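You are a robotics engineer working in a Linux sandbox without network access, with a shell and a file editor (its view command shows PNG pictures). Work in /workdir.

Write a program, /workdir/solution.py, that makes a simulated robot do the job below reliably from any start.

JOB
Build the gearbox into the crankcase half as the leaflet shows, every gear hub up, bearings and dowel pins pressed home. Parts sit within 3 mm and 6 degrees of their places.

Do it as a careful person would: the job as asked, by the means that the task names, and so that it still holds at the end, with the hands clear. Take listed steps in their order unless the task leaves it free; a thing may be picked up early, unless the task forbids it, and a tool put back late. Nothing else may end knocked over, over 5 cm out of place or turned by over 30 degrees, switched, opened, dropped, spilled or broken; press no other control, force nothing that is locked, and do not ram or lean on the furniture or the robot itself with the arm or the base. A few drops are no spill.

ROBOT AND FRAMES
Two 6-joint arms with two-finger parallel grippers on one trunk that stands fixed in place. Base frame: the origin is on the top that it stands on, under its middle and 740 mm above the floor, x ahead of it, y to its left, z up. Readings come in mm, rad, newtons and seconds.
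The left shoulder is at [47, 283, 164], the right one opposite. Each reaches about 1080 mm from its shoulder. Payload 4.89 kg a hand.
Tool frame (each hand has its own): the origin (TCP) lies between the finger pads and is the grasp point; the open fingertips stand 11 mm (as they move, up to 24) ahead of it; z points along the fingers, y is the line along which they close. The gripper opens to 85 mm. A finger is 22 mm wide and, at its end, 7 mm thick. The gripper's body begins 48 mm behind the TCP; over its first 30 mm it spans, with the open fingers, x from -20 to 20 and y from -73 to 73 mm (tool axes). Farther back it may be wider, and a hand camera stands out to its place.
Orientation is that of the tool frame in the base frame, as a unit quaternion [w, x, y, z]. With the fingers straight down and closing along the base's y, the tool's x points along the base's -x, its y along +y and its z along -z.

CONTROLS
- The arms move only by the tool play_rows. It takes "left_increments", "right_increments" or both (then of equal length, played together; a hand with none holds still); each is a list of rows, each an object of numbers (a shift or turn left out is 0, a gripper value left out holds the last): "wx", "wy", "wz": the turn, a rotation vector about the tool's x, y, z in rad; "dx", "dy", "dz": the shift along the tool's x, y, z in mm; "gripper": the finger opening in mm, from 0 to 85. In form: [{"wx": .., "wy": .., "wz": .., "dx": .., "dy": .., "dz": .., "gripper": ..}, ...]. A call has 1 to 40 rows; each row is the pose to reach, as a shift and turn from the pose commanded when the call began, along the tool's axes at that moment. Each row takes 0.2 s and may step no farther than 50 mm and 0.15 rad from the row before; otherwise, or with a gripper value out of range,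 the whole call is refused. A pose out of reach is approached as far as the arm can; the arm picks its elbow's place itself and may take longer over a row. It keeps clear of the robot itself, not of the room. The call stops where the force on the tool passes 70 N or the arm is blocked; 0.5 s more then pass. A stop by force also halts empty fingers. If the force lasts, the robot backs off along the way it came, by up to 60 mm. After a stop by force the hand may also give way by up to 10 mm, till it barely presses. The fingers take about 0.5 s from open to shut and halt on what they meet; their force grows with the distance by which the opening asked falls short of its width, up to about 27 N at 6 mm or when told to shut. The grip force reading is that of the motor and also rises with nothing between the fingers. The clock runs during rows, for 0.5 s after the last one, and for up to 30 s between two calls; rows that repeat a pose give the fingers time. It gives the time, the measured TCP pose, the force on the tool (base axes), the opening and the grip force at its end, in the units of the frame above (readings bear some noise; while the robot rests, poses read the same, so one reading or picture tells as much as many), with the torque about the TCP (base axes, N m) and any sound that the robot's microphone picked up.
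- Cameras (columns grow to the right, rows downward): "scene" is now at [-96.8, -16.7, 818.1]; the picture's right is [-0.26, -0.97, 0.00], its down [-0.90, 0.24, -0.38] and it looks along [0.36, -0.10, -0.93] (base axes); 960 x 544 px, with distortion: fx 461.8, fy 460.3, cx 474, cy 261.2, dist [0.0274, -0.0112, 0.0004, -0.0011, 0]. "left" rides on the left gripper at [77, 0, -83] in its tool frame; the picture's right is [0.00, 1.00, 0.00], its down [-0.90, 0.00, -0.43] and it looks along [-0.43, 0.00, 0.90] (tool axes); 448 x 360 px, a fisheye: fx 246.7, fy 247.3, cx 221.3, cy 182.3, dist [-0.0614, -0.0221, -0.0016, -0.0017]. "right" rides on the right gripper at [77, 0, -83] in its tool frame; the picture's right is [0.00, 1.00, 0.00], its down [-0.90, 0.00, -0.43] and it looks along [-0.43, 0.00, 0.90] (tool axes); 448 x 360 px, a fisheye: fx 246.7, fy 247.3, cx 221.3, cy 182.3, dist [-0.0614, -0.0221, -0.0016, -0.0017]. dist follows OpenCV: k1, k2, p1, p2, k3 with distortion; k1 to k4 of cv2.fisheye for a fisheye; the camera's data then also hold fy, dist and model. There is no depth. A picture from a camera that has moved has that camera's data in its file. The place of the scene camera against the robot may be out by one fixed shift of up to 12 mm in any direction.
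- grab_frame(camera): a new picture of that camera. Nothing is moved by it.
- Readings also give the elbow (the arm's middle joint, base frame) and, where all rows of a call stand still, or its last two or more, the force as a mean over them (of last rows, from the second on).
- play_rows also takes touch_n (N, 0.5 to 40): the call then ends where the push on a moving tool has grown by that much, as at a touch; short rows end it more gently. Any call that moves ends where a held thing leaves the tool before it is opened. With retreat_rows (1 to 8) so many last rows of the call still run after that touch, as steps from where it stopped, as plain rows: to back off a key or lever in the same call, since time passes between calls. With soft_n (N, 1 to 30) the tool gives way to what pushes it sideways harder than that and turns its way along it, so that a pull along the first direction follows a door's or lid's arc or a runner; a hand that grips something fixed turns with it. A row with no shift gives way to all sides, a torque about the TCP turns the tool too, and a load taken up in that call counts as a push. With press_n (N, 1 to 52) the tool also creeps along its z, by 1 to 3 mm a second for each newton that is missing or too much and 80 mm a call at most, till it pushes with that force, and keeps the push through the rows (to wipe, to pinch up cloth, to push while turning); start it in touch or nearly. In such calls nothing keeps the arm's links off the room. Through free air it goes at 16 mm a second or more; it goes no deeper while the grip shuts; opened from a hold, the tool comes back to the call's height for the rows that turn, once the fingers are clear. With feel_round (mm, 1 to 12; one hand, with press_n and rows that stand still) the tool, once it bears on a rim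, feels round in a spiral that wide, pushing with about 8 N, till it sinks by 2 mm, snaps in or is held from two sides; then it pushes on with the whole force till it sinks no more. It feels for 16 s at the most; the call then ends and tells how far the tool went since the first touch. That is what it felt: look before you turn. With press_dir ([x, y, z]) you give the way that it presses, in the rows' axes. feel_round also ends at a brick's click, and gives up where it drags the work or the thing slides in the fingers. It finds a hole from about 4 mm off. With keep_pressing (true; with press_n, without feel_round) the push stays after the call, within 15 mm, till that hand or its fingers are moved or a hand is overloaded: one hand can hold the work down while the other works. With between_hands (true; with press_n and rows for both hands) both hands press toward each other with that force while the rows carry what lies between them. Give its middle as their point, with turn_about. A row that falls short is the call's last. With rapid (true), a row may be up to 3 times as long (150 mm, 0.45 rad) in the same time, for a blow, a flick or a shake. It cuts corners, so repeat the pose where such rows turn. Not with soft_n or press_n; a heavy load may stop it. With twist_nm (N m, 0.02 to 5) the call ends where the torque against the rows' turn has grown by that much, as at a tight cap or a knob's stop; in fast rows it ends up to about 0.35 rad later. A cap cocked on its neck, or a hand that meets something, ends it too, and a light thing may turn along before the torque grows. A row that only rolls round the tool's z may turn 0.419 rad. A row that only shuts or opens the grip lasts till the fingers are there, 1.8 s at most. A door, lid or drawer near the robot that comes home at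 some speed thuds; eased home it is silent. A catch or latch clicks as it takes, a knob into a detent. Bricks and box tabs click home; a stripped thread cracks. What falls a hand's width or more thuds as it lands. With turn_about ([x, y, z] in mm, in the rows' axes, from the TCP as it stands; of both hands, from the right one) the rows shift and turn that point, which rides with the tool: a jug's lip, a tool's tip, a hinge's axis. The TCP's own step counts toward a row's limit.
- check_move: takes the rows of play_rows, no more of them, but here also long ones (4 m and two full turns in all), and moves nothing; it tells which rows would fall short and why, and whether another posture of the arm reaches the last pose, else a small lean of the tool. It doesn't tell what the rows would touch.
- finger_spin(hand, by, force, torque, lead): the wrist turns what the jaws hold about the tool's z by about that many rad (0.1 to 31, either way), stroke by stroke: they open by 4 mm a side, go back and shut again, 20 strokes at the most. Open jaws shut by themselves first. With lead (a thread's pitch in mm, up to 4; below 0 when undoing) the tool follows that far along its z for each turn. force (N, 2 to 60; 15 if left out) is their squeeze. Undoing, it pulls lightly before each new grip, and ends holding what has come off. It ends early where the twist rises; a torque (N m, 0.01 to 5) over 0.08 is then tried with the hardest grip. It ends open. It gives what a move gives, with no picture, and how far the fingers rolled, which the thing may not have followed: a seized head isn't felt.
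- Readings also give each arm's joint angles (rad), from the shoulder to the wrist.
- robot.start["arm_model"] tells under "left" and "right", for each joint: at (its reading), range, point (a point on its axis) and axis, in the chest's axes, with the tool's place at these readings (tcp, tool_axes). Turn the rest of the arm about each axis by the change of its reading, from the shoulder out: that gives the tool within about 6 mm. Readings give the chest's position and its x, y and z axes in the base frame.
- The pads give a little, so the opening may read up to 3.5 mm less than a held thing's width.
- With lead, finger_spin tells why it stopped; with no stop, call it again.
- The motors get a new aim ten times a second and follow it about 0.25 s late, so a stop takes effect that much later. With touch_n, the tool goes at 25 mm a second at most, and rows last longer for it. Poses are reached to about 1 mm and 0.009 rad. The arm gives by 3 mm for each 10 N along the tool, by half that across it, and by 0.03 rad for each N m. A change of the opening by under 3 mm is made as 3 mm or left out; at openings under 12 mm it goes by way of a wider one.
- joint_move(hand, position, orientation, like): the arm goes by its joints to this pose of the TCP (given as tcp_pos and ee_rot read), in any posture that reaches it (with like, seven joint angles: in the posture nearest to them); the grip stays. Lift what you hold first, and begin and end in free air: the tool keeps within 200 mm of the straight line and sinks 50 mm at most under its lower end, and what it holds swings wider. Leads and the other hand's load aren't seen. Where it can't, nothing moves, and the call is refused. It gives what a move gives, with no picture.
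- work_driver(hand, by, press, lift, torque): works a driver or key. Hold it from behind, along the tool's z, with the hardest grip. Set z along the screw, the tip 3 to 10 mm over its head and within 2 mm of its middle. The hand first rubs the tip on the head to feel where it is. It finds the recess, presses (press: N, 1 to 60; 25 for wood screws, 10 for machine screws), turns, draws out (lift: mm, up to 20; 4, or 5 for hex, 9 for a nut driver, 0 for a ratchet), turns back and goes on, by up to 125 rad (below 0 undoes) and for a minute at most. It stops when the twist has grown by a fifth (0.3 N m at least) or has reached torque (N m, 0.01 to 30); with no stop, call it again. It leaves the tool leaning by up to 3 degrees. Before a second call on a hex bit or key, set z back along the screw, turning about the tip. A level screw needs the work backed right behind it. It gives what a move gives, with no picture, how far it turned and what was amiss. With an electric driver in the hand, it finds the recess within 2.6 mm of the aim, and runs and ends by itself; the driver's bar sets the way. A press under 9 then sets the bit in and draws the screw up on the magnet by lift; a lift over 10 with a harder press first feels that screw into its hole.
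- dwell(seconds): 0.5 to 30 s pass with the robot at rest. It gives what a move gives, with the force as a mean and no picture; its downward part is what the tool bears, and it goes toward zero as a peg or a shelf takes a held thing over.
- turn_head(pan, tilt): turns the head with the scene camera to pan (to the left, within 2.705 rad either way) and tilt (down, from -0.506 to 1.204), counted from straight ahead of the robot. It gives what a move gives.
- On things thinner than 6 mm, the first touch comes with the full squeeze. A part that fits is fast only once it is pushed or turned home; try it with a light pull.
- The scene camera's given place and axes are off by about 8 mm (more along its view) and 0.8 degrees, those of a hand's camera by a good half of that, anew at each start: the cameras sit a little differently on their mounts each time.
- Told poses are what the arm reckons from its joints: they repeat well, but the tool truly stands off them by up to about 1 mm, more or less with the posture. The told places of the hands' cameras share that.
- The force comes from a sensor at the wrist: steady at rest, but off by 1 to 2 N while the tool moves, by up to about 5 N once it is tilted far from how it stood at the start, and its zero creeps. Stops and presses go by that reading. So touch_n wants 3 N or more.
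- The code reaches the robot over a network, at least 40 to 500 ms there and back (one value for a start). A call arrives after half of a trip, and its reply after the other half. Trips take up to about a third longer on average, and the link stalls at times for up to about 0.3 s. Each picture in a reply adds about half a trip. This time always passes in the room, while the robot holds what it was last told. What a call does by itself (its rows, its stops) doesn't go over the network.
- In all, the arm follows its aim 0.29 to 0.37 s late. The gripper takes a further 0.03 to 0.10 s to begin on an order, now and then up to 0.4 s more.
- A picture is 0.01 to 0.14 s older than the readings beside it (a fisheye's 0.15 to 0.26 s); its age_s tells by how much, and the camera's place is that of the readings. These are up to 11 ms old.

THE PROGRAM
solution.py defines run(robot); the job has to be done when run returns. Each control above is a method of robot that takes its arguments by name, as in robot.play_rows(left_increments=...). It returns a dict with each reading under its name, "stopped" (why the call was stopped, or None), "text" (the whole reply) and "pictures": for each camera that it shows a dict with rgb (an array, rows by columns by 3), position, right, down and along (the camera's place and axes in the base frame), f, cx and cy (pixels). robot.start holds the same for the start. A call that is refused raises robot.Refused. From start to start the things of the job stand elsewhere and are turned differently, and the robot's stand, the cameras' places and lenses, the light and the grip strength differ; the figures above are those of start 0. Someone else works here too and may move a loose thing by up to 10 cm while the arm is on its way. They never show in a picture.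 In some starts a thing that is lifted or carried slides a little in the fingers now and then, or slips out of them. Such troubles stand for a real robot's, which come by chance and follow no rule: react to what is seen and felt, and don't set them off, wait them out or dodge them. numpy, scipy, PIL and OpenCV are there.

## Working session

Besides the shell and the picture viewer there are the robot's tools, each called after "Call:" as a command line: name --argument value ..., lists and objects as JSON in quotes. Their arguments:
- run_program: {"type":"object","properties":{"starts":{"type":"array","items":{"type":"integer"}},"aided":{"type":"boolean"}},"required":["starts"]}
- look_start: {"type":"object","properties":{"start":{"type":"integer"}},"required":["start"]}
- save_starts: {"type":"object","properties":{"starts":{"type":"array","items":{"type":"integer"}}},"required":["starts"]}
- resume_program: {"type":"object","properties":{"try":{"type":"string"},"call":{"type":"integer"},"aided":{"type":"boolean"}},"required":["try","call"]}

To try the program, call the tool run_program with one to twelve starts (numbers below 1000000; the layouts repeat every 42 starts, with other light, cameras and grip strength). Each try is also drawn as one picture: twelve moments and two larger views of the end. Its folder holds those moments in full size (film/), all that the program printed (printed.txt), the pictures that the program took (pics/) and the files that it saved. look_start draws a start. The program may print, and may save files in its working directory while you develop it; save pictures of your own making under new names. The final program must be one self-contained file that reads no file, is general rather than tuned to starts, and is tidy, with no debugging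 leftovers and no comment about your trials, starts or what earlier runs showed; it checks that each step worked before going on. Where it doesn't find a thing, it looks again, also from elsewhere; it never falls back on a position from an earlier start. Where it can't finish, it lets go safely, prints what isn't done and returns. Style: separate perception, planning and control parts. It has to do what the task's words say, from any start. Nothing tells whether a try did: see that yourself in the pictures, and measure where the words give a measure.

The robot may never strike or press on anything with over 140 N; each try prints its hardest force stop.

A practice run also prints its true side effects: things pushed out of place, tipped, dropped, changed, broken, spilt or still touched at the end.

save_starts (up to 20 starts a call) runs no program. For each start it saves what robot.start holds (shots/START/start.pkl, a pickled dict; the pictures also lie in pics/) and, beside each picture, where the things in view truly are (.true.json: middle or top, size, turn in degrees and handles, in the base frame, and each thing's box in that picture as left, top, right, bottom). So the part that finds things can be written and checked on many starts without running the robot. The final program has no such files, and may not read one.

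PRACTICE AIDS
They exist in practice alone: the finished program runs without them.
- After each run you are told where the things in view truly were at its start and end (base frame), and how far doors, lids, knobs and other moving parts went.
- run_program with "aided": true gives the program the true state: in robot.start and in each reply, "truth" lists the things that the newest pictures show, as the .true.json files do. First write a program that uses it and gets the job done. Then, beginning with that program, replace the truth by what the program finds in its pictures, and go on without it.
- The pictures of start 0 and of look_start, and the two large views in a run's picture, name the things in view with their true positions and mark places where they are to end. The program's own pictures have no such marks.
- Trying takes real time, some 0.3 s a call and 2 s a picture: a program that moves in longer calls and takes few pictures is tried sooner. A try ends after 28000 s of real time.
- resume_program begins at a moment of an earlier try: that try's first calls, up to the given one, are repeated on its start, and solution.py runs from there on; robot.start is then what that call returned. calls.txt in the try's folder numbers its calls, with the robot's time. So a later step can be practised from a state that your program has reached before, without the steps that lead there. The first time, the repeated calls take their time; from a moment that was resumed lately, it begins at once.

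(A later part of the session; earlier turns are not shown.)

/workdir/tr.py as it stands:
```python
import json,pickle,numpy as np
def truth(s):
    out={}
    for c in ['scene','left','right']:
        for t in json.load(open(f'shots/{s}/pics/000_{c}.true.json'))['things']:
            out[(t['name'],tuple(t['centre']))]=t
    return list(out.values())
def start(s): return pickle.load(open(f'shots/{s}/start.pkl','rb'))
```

View /workdir/runs/004_start6/pics/000_scene.png

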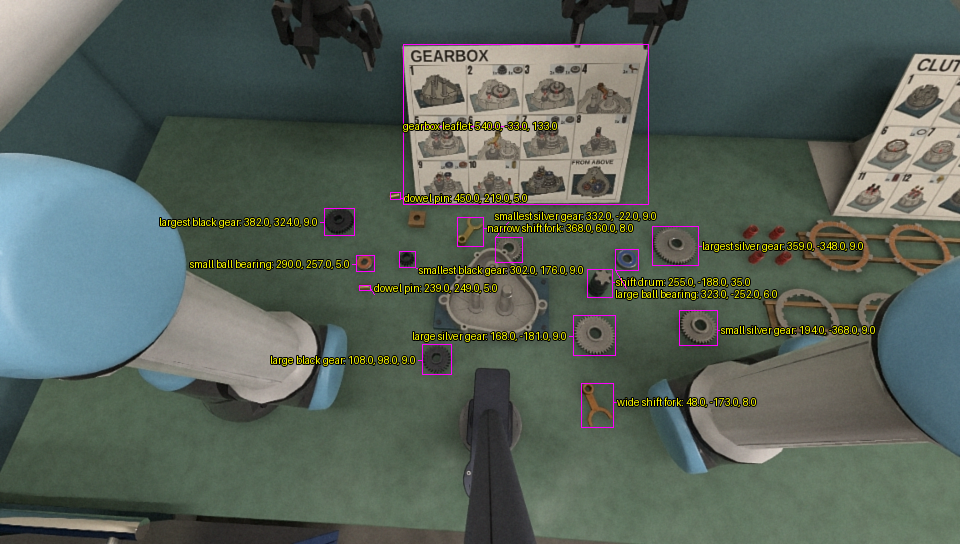

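```bash
cd /workdir; python3 -c "
from tr import *
for s in range(44):
    for t in truth(s):
        if t['name']=='shift drum' and t['tilt']: print(s,t)
import matplotlib
" ; python3 -c "
from tr import *
import collections
P=collections.defaultdict(list)
for s in range(44):
    for t in truth(s): P[t['name']].append(t['centre'][:2])
for n,v in P.items():
    v=np.array(v); print(n,v.min(0),v.max(0))
# nearest gaps
for s in range(42):
    T=[t for t in truth(s) if 'leaflet' not in t['name'] and 'red' not in t['name'] and 'plate' not in t['name']]
    best=[]
    for i,a in enumerate(T):
        for b in T[i+1:]:
            d=np.hypot(*(np.array(a['centre'][:2])-b['centre'][:2]))
            best.append((round(d-max(a['size'][:2])/2-max(b['size'][:2])/2),a['name'],b['name']))
    best.sort(); print(s,best[:2])
"
```

```text
2 {'name': 'shift drum', 'centre': [386.0, 93.0, 16.0], 'size': [32.0, 32.0, 70.0], 'yaw': -89.0, 'tilt': 90, 'foot_top_z': [-2.0, 35.0], 'box': [268, 96, 289, 135]}
15 {'name': 'shift drum', 'centre': [438.0, 388.0, 16.0], 'size': [32.0, 32.0, 70.0], 'yaw': -179.0, 'tilt': 90, 'foot_top_z': [-2.0, 34.0], 'box': [385, 144, 408, 160]}
smallest black gear [  65. -202.] [531. 688.]
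largest silver gear [  14. -519.] [526. 104.]
small black gear [  21. -261.] [535. 569.]
large silver gear [  -2. -412.] [416. 223.]
large black gear [   4. -165.] [514. 606.]
small silver gear [  22. -576.] [478. 133.]
largest black gear [ 15. 120.] [552. 679.]
smallest silver gear [  31. -542.] [563. 217.]
wide shift fork [  48. -590.] [490. 441.]
narrow shift fork [  42. -183.] [513. 542.]
shift drum [  81. -289.] [533. 600.]
small ball bearing [ 12. -97.] [519. 604.]
large ball bearing [ 139. -484.] [505. 330.]
dowel pin [  41. -208.] [588. 773.]
gearbox leaflet [ 502. -205.] [650. 214.]
red spring [438. -95.] [493. -95.]
bright steel plate [ 223. -762.] [ 223. -762.]
0 [(24, 'narrow shift fork', 'dowel pin'), (30, 'shift drum', 'small ball bearing')]
1 [(18, 'wide shift fork', 'large ball bearing'), (33, 'wide shift fork', 'narrow shift fork')]
2 [(44, 'smallest silver gear', 'wide shift fork'), (54, 'narrow shift fork', 'dowel pin')]
3 [(31, 'narrow shift fork', 'shift drum'), (34, 'large silver gear', 'large ball bearing')]
4 [(31, 'narrow shift fork', 'dowel pin'), (41, 'small ball bearing', 'dowel pin')]
5 [(34, 'shift drum', 'small ball bearing'), (39, 'small silver gear', 'smallest silver gear')]
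6 [(31, 'small ball bearing', 'dowel pin'), (32, 'smallest silver gear', 'narrow shift fork')]
7 [(30, 'dowel pin', 'dowel pin'), (32, 'wide shift fork', 'narrow shift fork')]
8 [(29, 'small ball bearing', 'dowel pin'), (30, 'smallest black gear', 'small ball bearing')]
9 [(28, 'largest silver gear', 'small silver gear'), (42, 'largest black gear', 'small ball bearing')]
10 [(31, 'largest silver gear', 'small silver gear'), (31, 'small ball bearing', 'dowel pin')]
11 [(23, 'narrow shift fork', 'dowel pin'), (28, 'wide shift fork', 'large ball bearing')]
12 [(25, 'smallest silver gear', 'large ball bearing'), (42, 'smallest black gear', 'shift drum')]
13 [(33, 'wide shift fork', 'narrow shift fork'), (36, 'smallest black gear', 'narrow shift fork')]
14 [(32, 'smallest silver gear', 'large ball bearing'), (39, 'large silver gear', 'small silver gear')]
15 [(30, 'wide shift fork', 'dowel pin'), (38, 'largest black gear', 'shift drum')]
16 [(35, 'small ball bearing', 'dowel pin'), (41, 'smallest silver gear', 'large ball bearing')]
17 [(41, 'smallest black gear', 'dowel pin'), (41, 'wide shift fork', 'shift drum')]
18 [(18, 'smallest black gear', 'wide shift fork'), (29, 'large black gear', 'small ball bearing')]
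19 [(22, 'narrow shift fork', 'dowel pin'), (41, 'large black gear', 'narrow shift fork')]
20 [(37, 'small black gear', 'large black gear'), (41, 'largest silver gear', 'smallest silver gear')]
21 [(32, 'largest black gear', 'dowel pin'), (43, 'large silver gear', 'large ball bearing')]
22 [(33, 'small black gear', 'dowel pin'), (40, 'narrow shift fork', 'small ball bearing')]
23 [(35, 'large black gear', 'large ball bearing'), (47, 'wide shift fork', 'shift drum')]
24 [(31, 'small black gear', 'small silver gear'), (39, 'smallest black gear', 'dowel pin')]
25 [(32, 'largest silver gear', 'large ball bearing'), (34, 'small ball bearing', 'dowel pin')]
26 [(45, 'small silver gear', 'shift drum'), (51, 'smallest silver gear', 'shift drum')]
27 [(30, 'smallest black gear', 'small black gear'), (42, 'largest black gear', 'small ball bearing')]
28 [(41, 'small ball bearing', 'dowel pin'), (44, 'smallest silver gear', 'wide shift fork')]
29 [(32, 'large silver gear', 'wide shift fork'), (44, 'dowel pin', 'dowel pin')]
30 [(27, 'wide shift fork', 'shift drum'), (33, 'smallest silver gear', 'large ball bearing')]
31 [(40, 'smallest black gear', 'wide shift fork'), (44, 'small black gear', 'dowel pin')]
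32 [(25, 'smallest black gear', 'small black gear'), (37, 'largest silver gear', 'smallest silver gear')]
33 [(44, 'smallest silver gear', 'dowel pin'), (57, 'largest silver gear', 'large silver gear')]
34 [(30, 'smallest silver gear', 'large ball bearing'), (45, 'small black gear', 'largest black gear')]
35 [(26, 'largest black gear', 'small ball bearing'), (42, 'smallest silver gear', 'wide shift fork')]
36 [(36, 'large black gear', 'narrow shift fork'), (43, 'smallest silver gear', 'large ball bearing')]
37 [(28, 'shift drum', 'dowel pin'), (35, 'wide shift fork', 'small ball bearing')]
38 [(52, 'smallest black gear', 'dowel pin'), (58, 'small silver gear', 'wide shift fork')]
39 [(42, 'largest black gear', 'narrow shift fork'), (54, 'large silver gear', 'large ball bearing')]
40 [(33, 'large black gear', 'small ball bearing'), (35, 'largest silver gear', 'dowel pin')]
41 [(26, 'narrow shift fork', 'large ball bearing'), (45, 'shift drum', 'dowel pin')]Traceback (most recent call last):
  File "<string>", line 6, in <module>
    import matplotlib
ModuleNotFoundError: No module named 'matplotlib'
```

```bash
cd /workdir; cat > dev.py <<'E'
import numpy as np, cv2, pickle, json
from scipy.spatial.transform import Rotation as Rot, Slerp
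DOWN=np.diag([-1.,1,-1])
def rz(a): return Rot.from_rotvec([0,0,a]).as_matrix()
def ry(a): return Rot.from_rotvec([0,a,0]).as_matrix()
def rx(a): return Rot.from_rotvec([a,0,0]).as_matrix()
def q2R(q): return Rot.from_quat([q[1],q[2],q[3],q[0]]).as_matrix()
def R2q(R):
    q=Rot.from_matrix(R).as_quat(); return [float(q[3]),float(q[0]),float(q[1]),float(q[2])]
class Dev:
    def __init__(s,robot):
        s.r=robot; s.last=robot.start; s.shots=[]
    def pose(s,h): return np.array(s.last[h+'_tcp_pos']),q2R(s.last[h+'_ee_rot'])
    def rows(s,h,p,R,step=45,rstep=.14,grip=None):
        p0,R0=s.pose(h); d=R0.T@(np.array(p,float)-p0); w=Rot.from_matrix(R0.T@R).as_rotvec()
        n=int(max(1,np.ceil(np.linalg.norm(d)/step),np.ceil(np.linalg.norm(w)/rstep)))
        out=[]
        for i in range(1,n+1):
            f=i/n; r=dict(dx=d[0]*f,dy=d[1]*f,dz=d[2]*f,wx=w[0]*f,wy=w[1]*f,wz=w[2]*f)
            if grip is not None: r['gripper']=grip
            out.append({k:float(v) for k,v in r.items()})
        return out
    def move(s,h,p,R,step=45,grip=None,hold=1,quiet=False,**kw):
        rows=s.rows(h,p,R,step,grip=grip); rows+= [rows[-1]]*hold
        s.last=s.r.play_rows(**{h+'_increments':rows},**kw)
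        pp,RR=s.pose(h)
        if not quiet: print('move',h,np.round(p,1),'->',pp,'rot err %.4f'%np.linalg.norm(Rot.from_matrix(RR.T@R).as_rotvec()),s.last['stopped'],'t',s.last['time'],'F',s.last[h+'_force'],'w',s.last[h+'_width'],list(s.last['pictures']))
        return s.last
    def snap(s,c):
        r=s.r.grab_frame(camera=c); p=dict(r['pictures'][c]); p['cam']=c
        if c!='scene': p['tcp']=s.pose(c)
        p['truth']=r.get('truth'); s.shots.append(p); return r
    def save(s,n): pickle.dump(s.shots,open(n,'wb'))
    def campose(s,h,eye,target,up=(0,0,1)):
        "tool pose so that the hand camera sits at eye and looks at target; picture's down is along up"
        a=np.array(target,float)-eye; a/=np.linalg.norm(a)
        dn=np.array(up,float); dn-=a*(dn@a); dn/=np.linalg.norm(dn); rt=np.cross(dn,a)
        C=np.array([[0,1,0],[-.9026,0,-.4305],[-.4305,0,.9026]]).T
        R=np.array([rt,dn,a]).T@C.T
        U,_,V=np.linalg.svd(R);R=U@V
        return np.array(eye,float)-R@[77,0,-83],R
E
cat > solution.py <<'E'
import sys; sys.path.insert(0,'/workdir')
from dev import *
def run(robot):
    import os; print(os.getcwd())
    d=Dev(robot)
    print(robot.start.keys()); print(json.dumps(robot.start.get('truth'))[:3000])
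    r=d.move('right',[450,-400,350],DOWN); print(r['text']); print(r.keys())
    d.move('left',[330,244,330],DOWN)
    n=np.array([-.81,0,.59]); u=np.array([.59,0,.81]); c=np.array([502,-7,133.])
    first=True
    for a,b in [(70,140),(70,50),(70,-50),(70,-140),(0,-140),(0,-50),(0,50),(0,140),(-70,140),(-70,50),(-70,-50),(-70,-140)]:
        t=c+u*a+[0,b,0]
        p,R=d.campose('left',t+n*175,t,up=(0,0,1))
        d.move('left',p,R); r=d.snap('left')
        if first: print(r['text'],r.keys()); first=False
    d.save('leaf.pkl')
E
```

```text
(no output)
```

Call:
run_program --starts '[0]' --aided true

```text
start 0: the program ran to its end; ended at 33 s after 26 calls; force stops 0; side effects: none; picture: runs/005_start0/film.png
truly, at the start (base frame, mm): smallest black gear middle [245.0, -202.0, 9.0], turned 96.0 degrees; largest silver gear middle [14.0, -277.0, 9.0], turned -99.0 degrees; small black gear middle [327.0, 195.0, 9.0], turned 175.0 degrees; large silver gear middle [122.0, -187.0, 9.0], turned -46.0 degrees; large black gear middle [64.0, 73.0, 9.0], turned 165.0 degrees; small silver gear middle [221.0, -470.0, 9.0], turned 125.0 degrees; largest black gear middle [372.0, 306.0, 9.0], turned -77.0 degrees; smallest silver gear middle [271.0, -326.0, 9.0], turned 36.0 degrees; wide shift fork middle [317.0, 50.0, 8.0], turned -166.0 degrees; narrow shift fork middle [228.0, 144.0, 8.0], turned 90.0 degrees; shift drum middle [125.0, 252.0, 35.0], turned 169.0 degrees; small ball bearing middle [114.0, 191.0, 5.0], turned -64.0 degrees; large ball bearing middle [349.0, -59.0, 6.0], turned 113.0 degrees; dowel pin middle [304.0, 279.0, 5.0], turned 36.0 degrees; dowel pin middle [278.0, 108.0, 5.0], turned 79.0 degrees; gearbox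 leaflet middle [502.0, -7.0, 133.0], turned -90.0 degrees
truly, at the end (base frame, mm): smallest black gear middle [245.0, -202.0, 9.0], turned 96.0 degrees; largest silver gear middle [14.0, -277.0, 9.0], turned -99.0 degrees; small black gear middle [327.0, 195.0, 9.0], turned 175.0 degrees; large silver gear middle [122.0, -187.0, 9.0], turned -46.0 degrees; large black gear middle [64.0, 73.0, 9.0], turned 165.0 degrees; small silver gear middle [221.0, -470.0, 9.0], turned 125.0 degrees; largest black gear middle [372.0, 306.0, 9.0], turned -77.0 degrees; smallest silver gear middle [271.0, -326.0, 9.0], turned 36.0 degrees; wide shift fork middle [317.0, 50.0, 8.0], turned -166.0 degrees; narrow shift fork middle [228.0, 144.0, 8.0], turned 90.0 degrees; shift drum middle [125.0, 252.0, 35.0], turned 169.0 degrees; small ball bearing middle [114.0, 191.0, 5.0], turned -64.0 degrees; large ball bearing middle [349.0, -59.0, 6.0], turned 113.0 degrees; dowel pin middle [304.0, 279.0, 5.0], turned 36.0 degrees; dowel pin middle [278.0, 108.0, 5.0], turned 79.0 degrees; gearbox leaflet middle [502.0, -7.0, 133.0], turned -90.0 degrees
les: [0.093, -0.07, 0.0, 1.759, 1.689, 1.571, 0.093]
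left_elbow: [30.2, 416.1, 588.2]
right_tcp_pos: [449.6, -399.7, 350.5]
right_ee_rot: [0.0, 0.0, 1.0, 0.0]
right_force: [0.3, -0.1, 0.1]
right_moment: [0.05, 0.04, -0.01]
right_width: 85.2
right_grip_force: 0.1
right_joint angles: [-0.298, -0.298, 0.0, 1.812, 1.515, 1.571, -0.298]
right_elbow: [-57.0, -376.8, 570.0]
right joints allow a turn about the tool's z of: [3.316, -2.618]
chest position: [0.1, -0.0, 163.9]
chest axes: [[1.0, -0.0001, 0.0], [0.0001, 1.0, 0.0], [0.0, 0.0, 1.0]]
head pan, tilt: [-0.258, 1.187]
dict_keys(['stopped', 'text', 'time', 'left_tcp_pos', 'left_ee_rot', 'left_force', 'left_moment', 'left_width', 'left_grip_force', 'left_joint angles', 'left_elbow', 'right_tcp_pos', 'right_ee_rot', 'right_force', 'right_moment', 'right_width', 'right_grip_force', 'right_joint angles', 'right_elbow', "right joints allow a turn about the tool's z of", 'chest position', 'chest axes', 'head pan, tilt', 'truth', 'pictures'])
move left [330 244 330] -> [330.2 243.8 329.1] rot err 0.0020 None t 4.0 F [0.4, -0.1, 0.0] w 85.2 []
move left [508.8 133.  256.6] -> [507.9 132.7 256.5] rot err 0.0039 None t 6.2 F [0.9, -0.4, -0.4] w 85.2 []
taken dict_keys(['stopped', 'text', 'taken', 'truth', 'pictures'])
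move left [508.8  43.  256.6] -> [509.6  43.1 257.3] rot err 0.0042 None t 8.6 F [1.0, -0.9, -0.3] w 85.2 []
move left [508.8 -57.  256.6] -> [508.7 -57.  256. ] rot err 0.0080 None t 10.9 F [1.0, -0.2, -0.2] w 85.2 []
move left [ 508.8 -147.   256.6] -> [ 509.4 -146.7  257.1] rot err 0.0041 None t 13.4 F [1.2, -0.3, -0.5] w 85.2 []
move left [ 467.5 -147.   199.9] -> [ 467.1 -147.3  200.5] rot err 0.0073 None t 15.7 F [1.1, -0.6, 0.0] w 85.2 []
move left [467.5 -57.  199.9] -> [466.8 -56.4 199.9] rot err 0.0054 None t 18.1 F [0.9, -0.8, -0.1] w 85.2 []
move left [467.5  43.  199.9] -> [467.9  43.1 199.6] rot err 0.0044 None t 20.6 F [1.2, -1.2, -0.4] w 85.2 []
move left [467.5 133.  199.9] -> [467.7 132.7 199.7] rot err 0.0044 None t 23.0 F [1.1, -0.8, 0.2] w 85.2 []
move left [426.2 133.  143.2] -> [426.4 133.4 142.9] rot err 0.0107 None t 25.3 F [1.1, -0.7, -0.2] w 85.2 []
move left [426.2  43.  143.2] -> [425.3  42.6 143.4] rot err 0.0090 None t 27.7 F [0.9, -0.2, -0.1] w 85.2 []
move left [426.2 -57.  143.2] -> [426.3 -57.5 143.3] rot err 0.0034 None t 30.2 F [0.9, -0.6, -0.2] w 85.2 []
move left [ 426.2 -147.   143.2] -> [ 426.5 -147.   144. ] rot err 0.0039 None t 32.5 F [1.5, -0.4, 0.0] w 85.2 []
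```

```bash
cd /workdir; ls runs/005_start0 runs/005_start0/*/ ; head -c 3600 runs/005_start0/printed.txt; cat runs/005_start0/calls.txt | head; find / -name leaf.pkl 2>/dev/null
```

```text
runs/005_start0:
calls.txt
film
film.png
leaf.pkl
pics
printed.txt
solution.py

runs/005_start0/film/:
00_0s.png
01_6s.png
02_6s.png
03_11s.png
04_11s.png
05_18s.png
06_18s.png
07_24s.png
08_24s.png
09_30s.png
10_30s.png
11_33s.png

runs/005_start0/pics/:
000_left.json
000_left.png
000_right.json
000_right.png
000_scene.json
000_scene.png
005_left.json
005_left.png
007_left.json
007_left.png
009_left.json
009_left.png
012_left.json
012_left.png
014_left.json
014_left.png
017_left.json
017_left.png
019_left.json
019_left.png
021_left.json
021_left.png
024_left.json
024_left.png
026_left.json
026_left.png
029_left.json
029_left.png
031_left.json
031_left.png
/workdir/runs/005_start0
dict_keys(['stopped', 'text', 'time', 'left_tcp_pos', 'left_ee_rot', 'left_force', 'left_moment', 'left_width', 'left_grip_force', 'left_joint angles', 'left_elbow', 'right_tcp_pos', 'right_ee_rot', 'right_force', 'right_moment', 'right_width', 'right_grip_force', 'right_joint angles', 'right_elbow', 'chest position', 'chest axes', 'head pan, tilt', 'truth', 'pictures', 'arm_model'])
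[{"name": "smallest black gear", "centre": [245.0, -202.0, 9.0], "size": [25.0, 25.0, 17.0], "yaw": 96.0, "tilt": 0, "foot_top_z": [0.0, 17.0]}, {"name": "largest silver gear", "centre": [14.0, -277.0, 9.0], "size": [78.0, 78.0, 17.0], "yaw": -99.0, "tilt": 0, "foot_top_z": [0.0, 17.0]}, {"name": "small black gear", "centre": [327.0, 195.0, 9.0], "size": [36.0, 36.0, 17.0], "yaw": 175.0, "tilt": 0, "foot_top_z": [0.0, 17.0]}, {"name": "large silver gear", "centre": [122.0, -187.0, 9.0], "size": [67.0, 67.0, 17.0], "yaw": -46.0, "tilt": 0, "foot_top_z": [0.0, 17.0]}, {"name": "large black gear", "centre": [64.0, 73.0, 9.0], "size": [45.0, 45.0, 17.0], "yaw": 165.0, "tilt": 0, "foot_top_z": [0.0, 17.0]}, {"name": "small silver gear", "centre": [221.0, -470.0, 9.0], "size": [59.0, 59.0, 17.0], "yaw": 125.0, "tilt": 0, "foot_top_z": [0.0, 17.0]}, {"name": "largest black gear", "centre": [372.0, 306.0, 9.0], "size": [53.0, 53.0, 17.0], "yaw": -77.0, "tilt": 0, "foot_top_z": [0.0, 17.0]}, {"name": "smallest silver gear", "centre": [271.0, -326.0, 9.0], "size": [50.0, 50.0, 17.0], "yaw": 36.0, "tilt": 0, "foot_top_z": [0.0, 17.0]}, {"name": "wide shift fork", "centre": [317.0, 50.0, 8.0], "size": [66.0, 41.0, 16.0], "yaw": -166.0, "tilt": 0, "foot_top_z": [0.0, 16.0]}, {"name": "narrow shift fork", "centre": [228.0, 144.0, 8.0], "size": [65.0, 33.0, 16.0], "yaw": 90.0, "tilt": 0, "foot_top_z": [0.0, 16.0]}, {"name": "shift drum", "centre": [125.0, 252.0, 35.0], "size": [32.0, 32.0, 70.0], "yaw": 169.0, "tilt": 0, "foot_top_z": [0.0, 70.0]}, {"name": "small ball bearing", "centre": [114.0, 191.0, 5.0], "size": [32.0, 32.0, 10.0], "yaw": -64.0, "tilt": 0, "foot_top_z": [0.0, 10.0]}, {"name": "large ball bearing", "centre": [349.0, -59.0, 6.0], "size": [40.0, 40.0, 12.0], "yaw": 113.0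, "tilt": 0, "foot_top_z": [0.0, 12.0]}, {"name": "dowel pin", "centre": [304.0, 279.0, 5.0], "size": [10.0, 10.0, 20.0], "yaw": 36.0, "tilt": 90, "foot_top_z": [0.0, 10.0]}, {"name": "dowel pin", "centre": [278.0, 108.0, 5.0], "size": [10.0, 10.0, 20.0], "yaw": 79.0, "tilt": 90, "foot_top_z": [0.0, 10.0]}, {"name": "gearbox leaflet", "centre": [502.0, -7.0, 133.0], "size": [420.0, 193.0, 265.0], "yaw": -90.0, "tilt": 0, "foot_top_z": [0.0, 265.0]}]
move right [ 450 -400  350] -> [ 449.6 -399.7  350.5] rot err 0.0000 None t 1.9 F [0.3, -0.1, 0.1] w 85.2 []
time: 1.9
left_tcp_pos: [505.2, 244.2, 300.0]
left_ee_rot: [0.0, 0.0, 1.0, 0.0]
left_force: [-0.3, -0.2, 0.0]
left_moment: [0.03, -0.04, -0.01]
left_width: 85.2
left_grip_force: 0.1
left_joint angles: [0.093, -0.07, 0.0, 1.759, 1.689, 1.571, 0.093]
left_elbow: [30.2, 416.1, 588.2]
right_tcp_pos: [449.6, -399.7, 350.5]
right_ee_rot: [0.0, 0.0, 1.0, 0.0]
right_force: [0.3, -0.1, 0.1]
right_moment: [0.05, 0.04, -0.01]
right_width: 85.2
right_grip_force: 0.1
right_joint angles: [-0.298, -0.298, 0.0, 1.812, 1.515, 1.571, -0.298]
right_elbow: [-57.0, -376.8, 570.0]
right joints allow a turn about the tool's z of: [3.316, -2.618]
chest position: [0.1, -0.0, 163.9]
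chest axes: [[1.0, -0.0001, 0.0], [0.0001, 1.0, 0.0], [0.0, 0.0, 1.0]]
head pan, tilt: [-0.258, 1.187]
dict_keys(['stopped', 'text', 'time', 'left_tcp_pos1 1.9 s play_rows
2 4.0 s play_rows
3 6.2 s play_rows
4 6.7 s grab_frame
5 8.6 s play_rows
6 8.9 s grab_frame
7 10.9 s play_rows
8 11.3 s grab_frame
9 13.4 s play_rows
10 13.8 s grab_frame
/workdir/runs/005_start0/leaf.pkl
```

View /workdir/runs/005_start0/film.png

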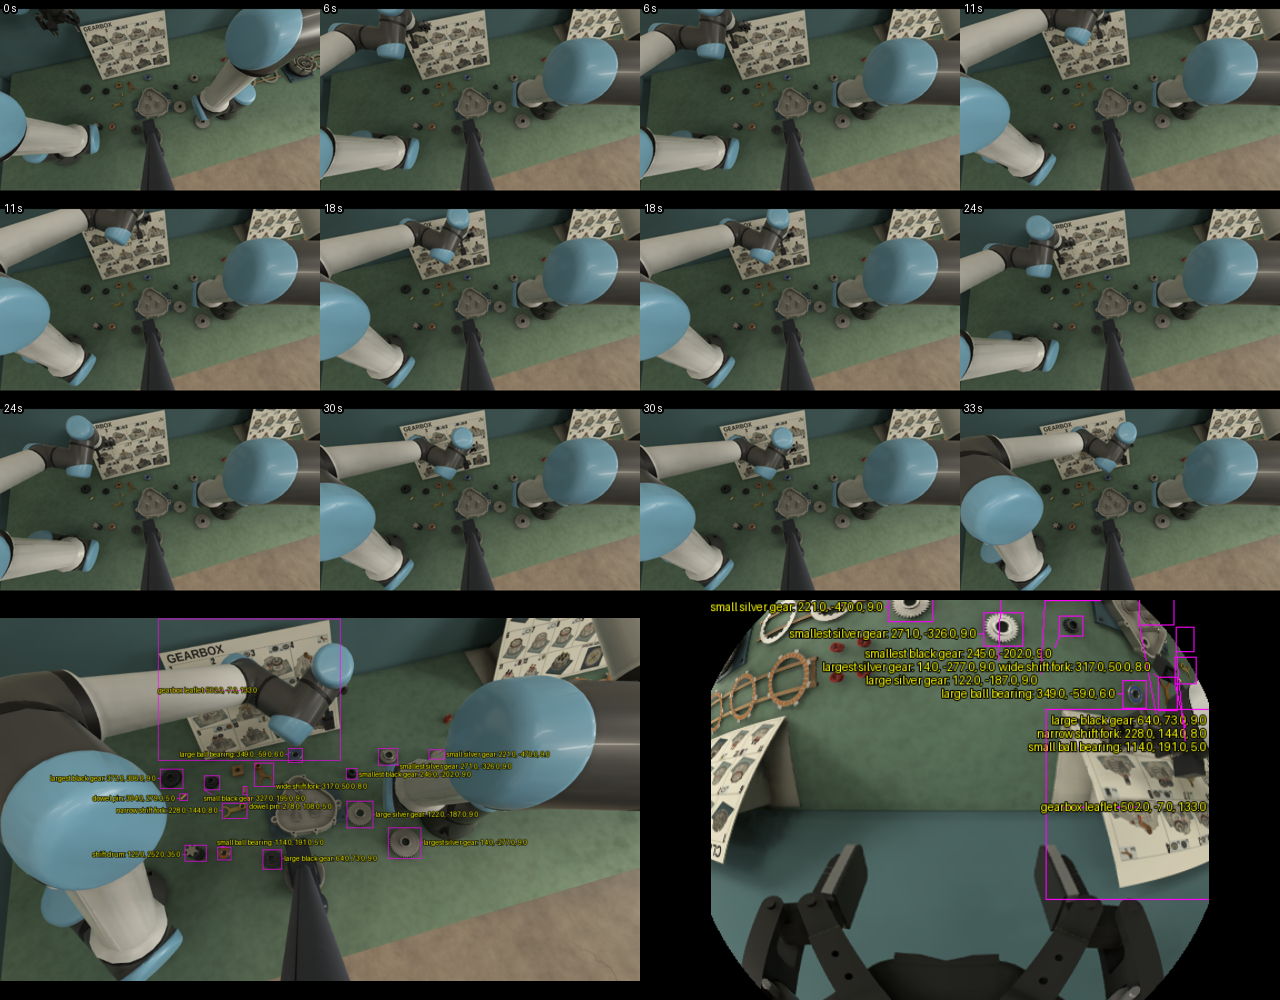

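```bash
cd /workdir; python3 -c "
import pickle,cv2,numpy as np
S=pickle.load(open('runs/005_start0/leaf.pkl','rb'))
ims=[cv2.resize(s['rgb'][::-1,::-1,::-1][80:320,80:370],None,fx=3,fy=3,interpolation=cv2.INTER_LANCZOS4) for s in S]
o=[0,1,2,3,7,6,5,4,8,9,10,11]
for k in range(3):
    a=[ims[i] for i in o[4*k:4*k+4]]
    cv2.imwrite(f'v/l{k}.png',np.vstack([np.hstack(a[:2]),np.hstack(a[2:])]))
"
```

```text
(no output)
```

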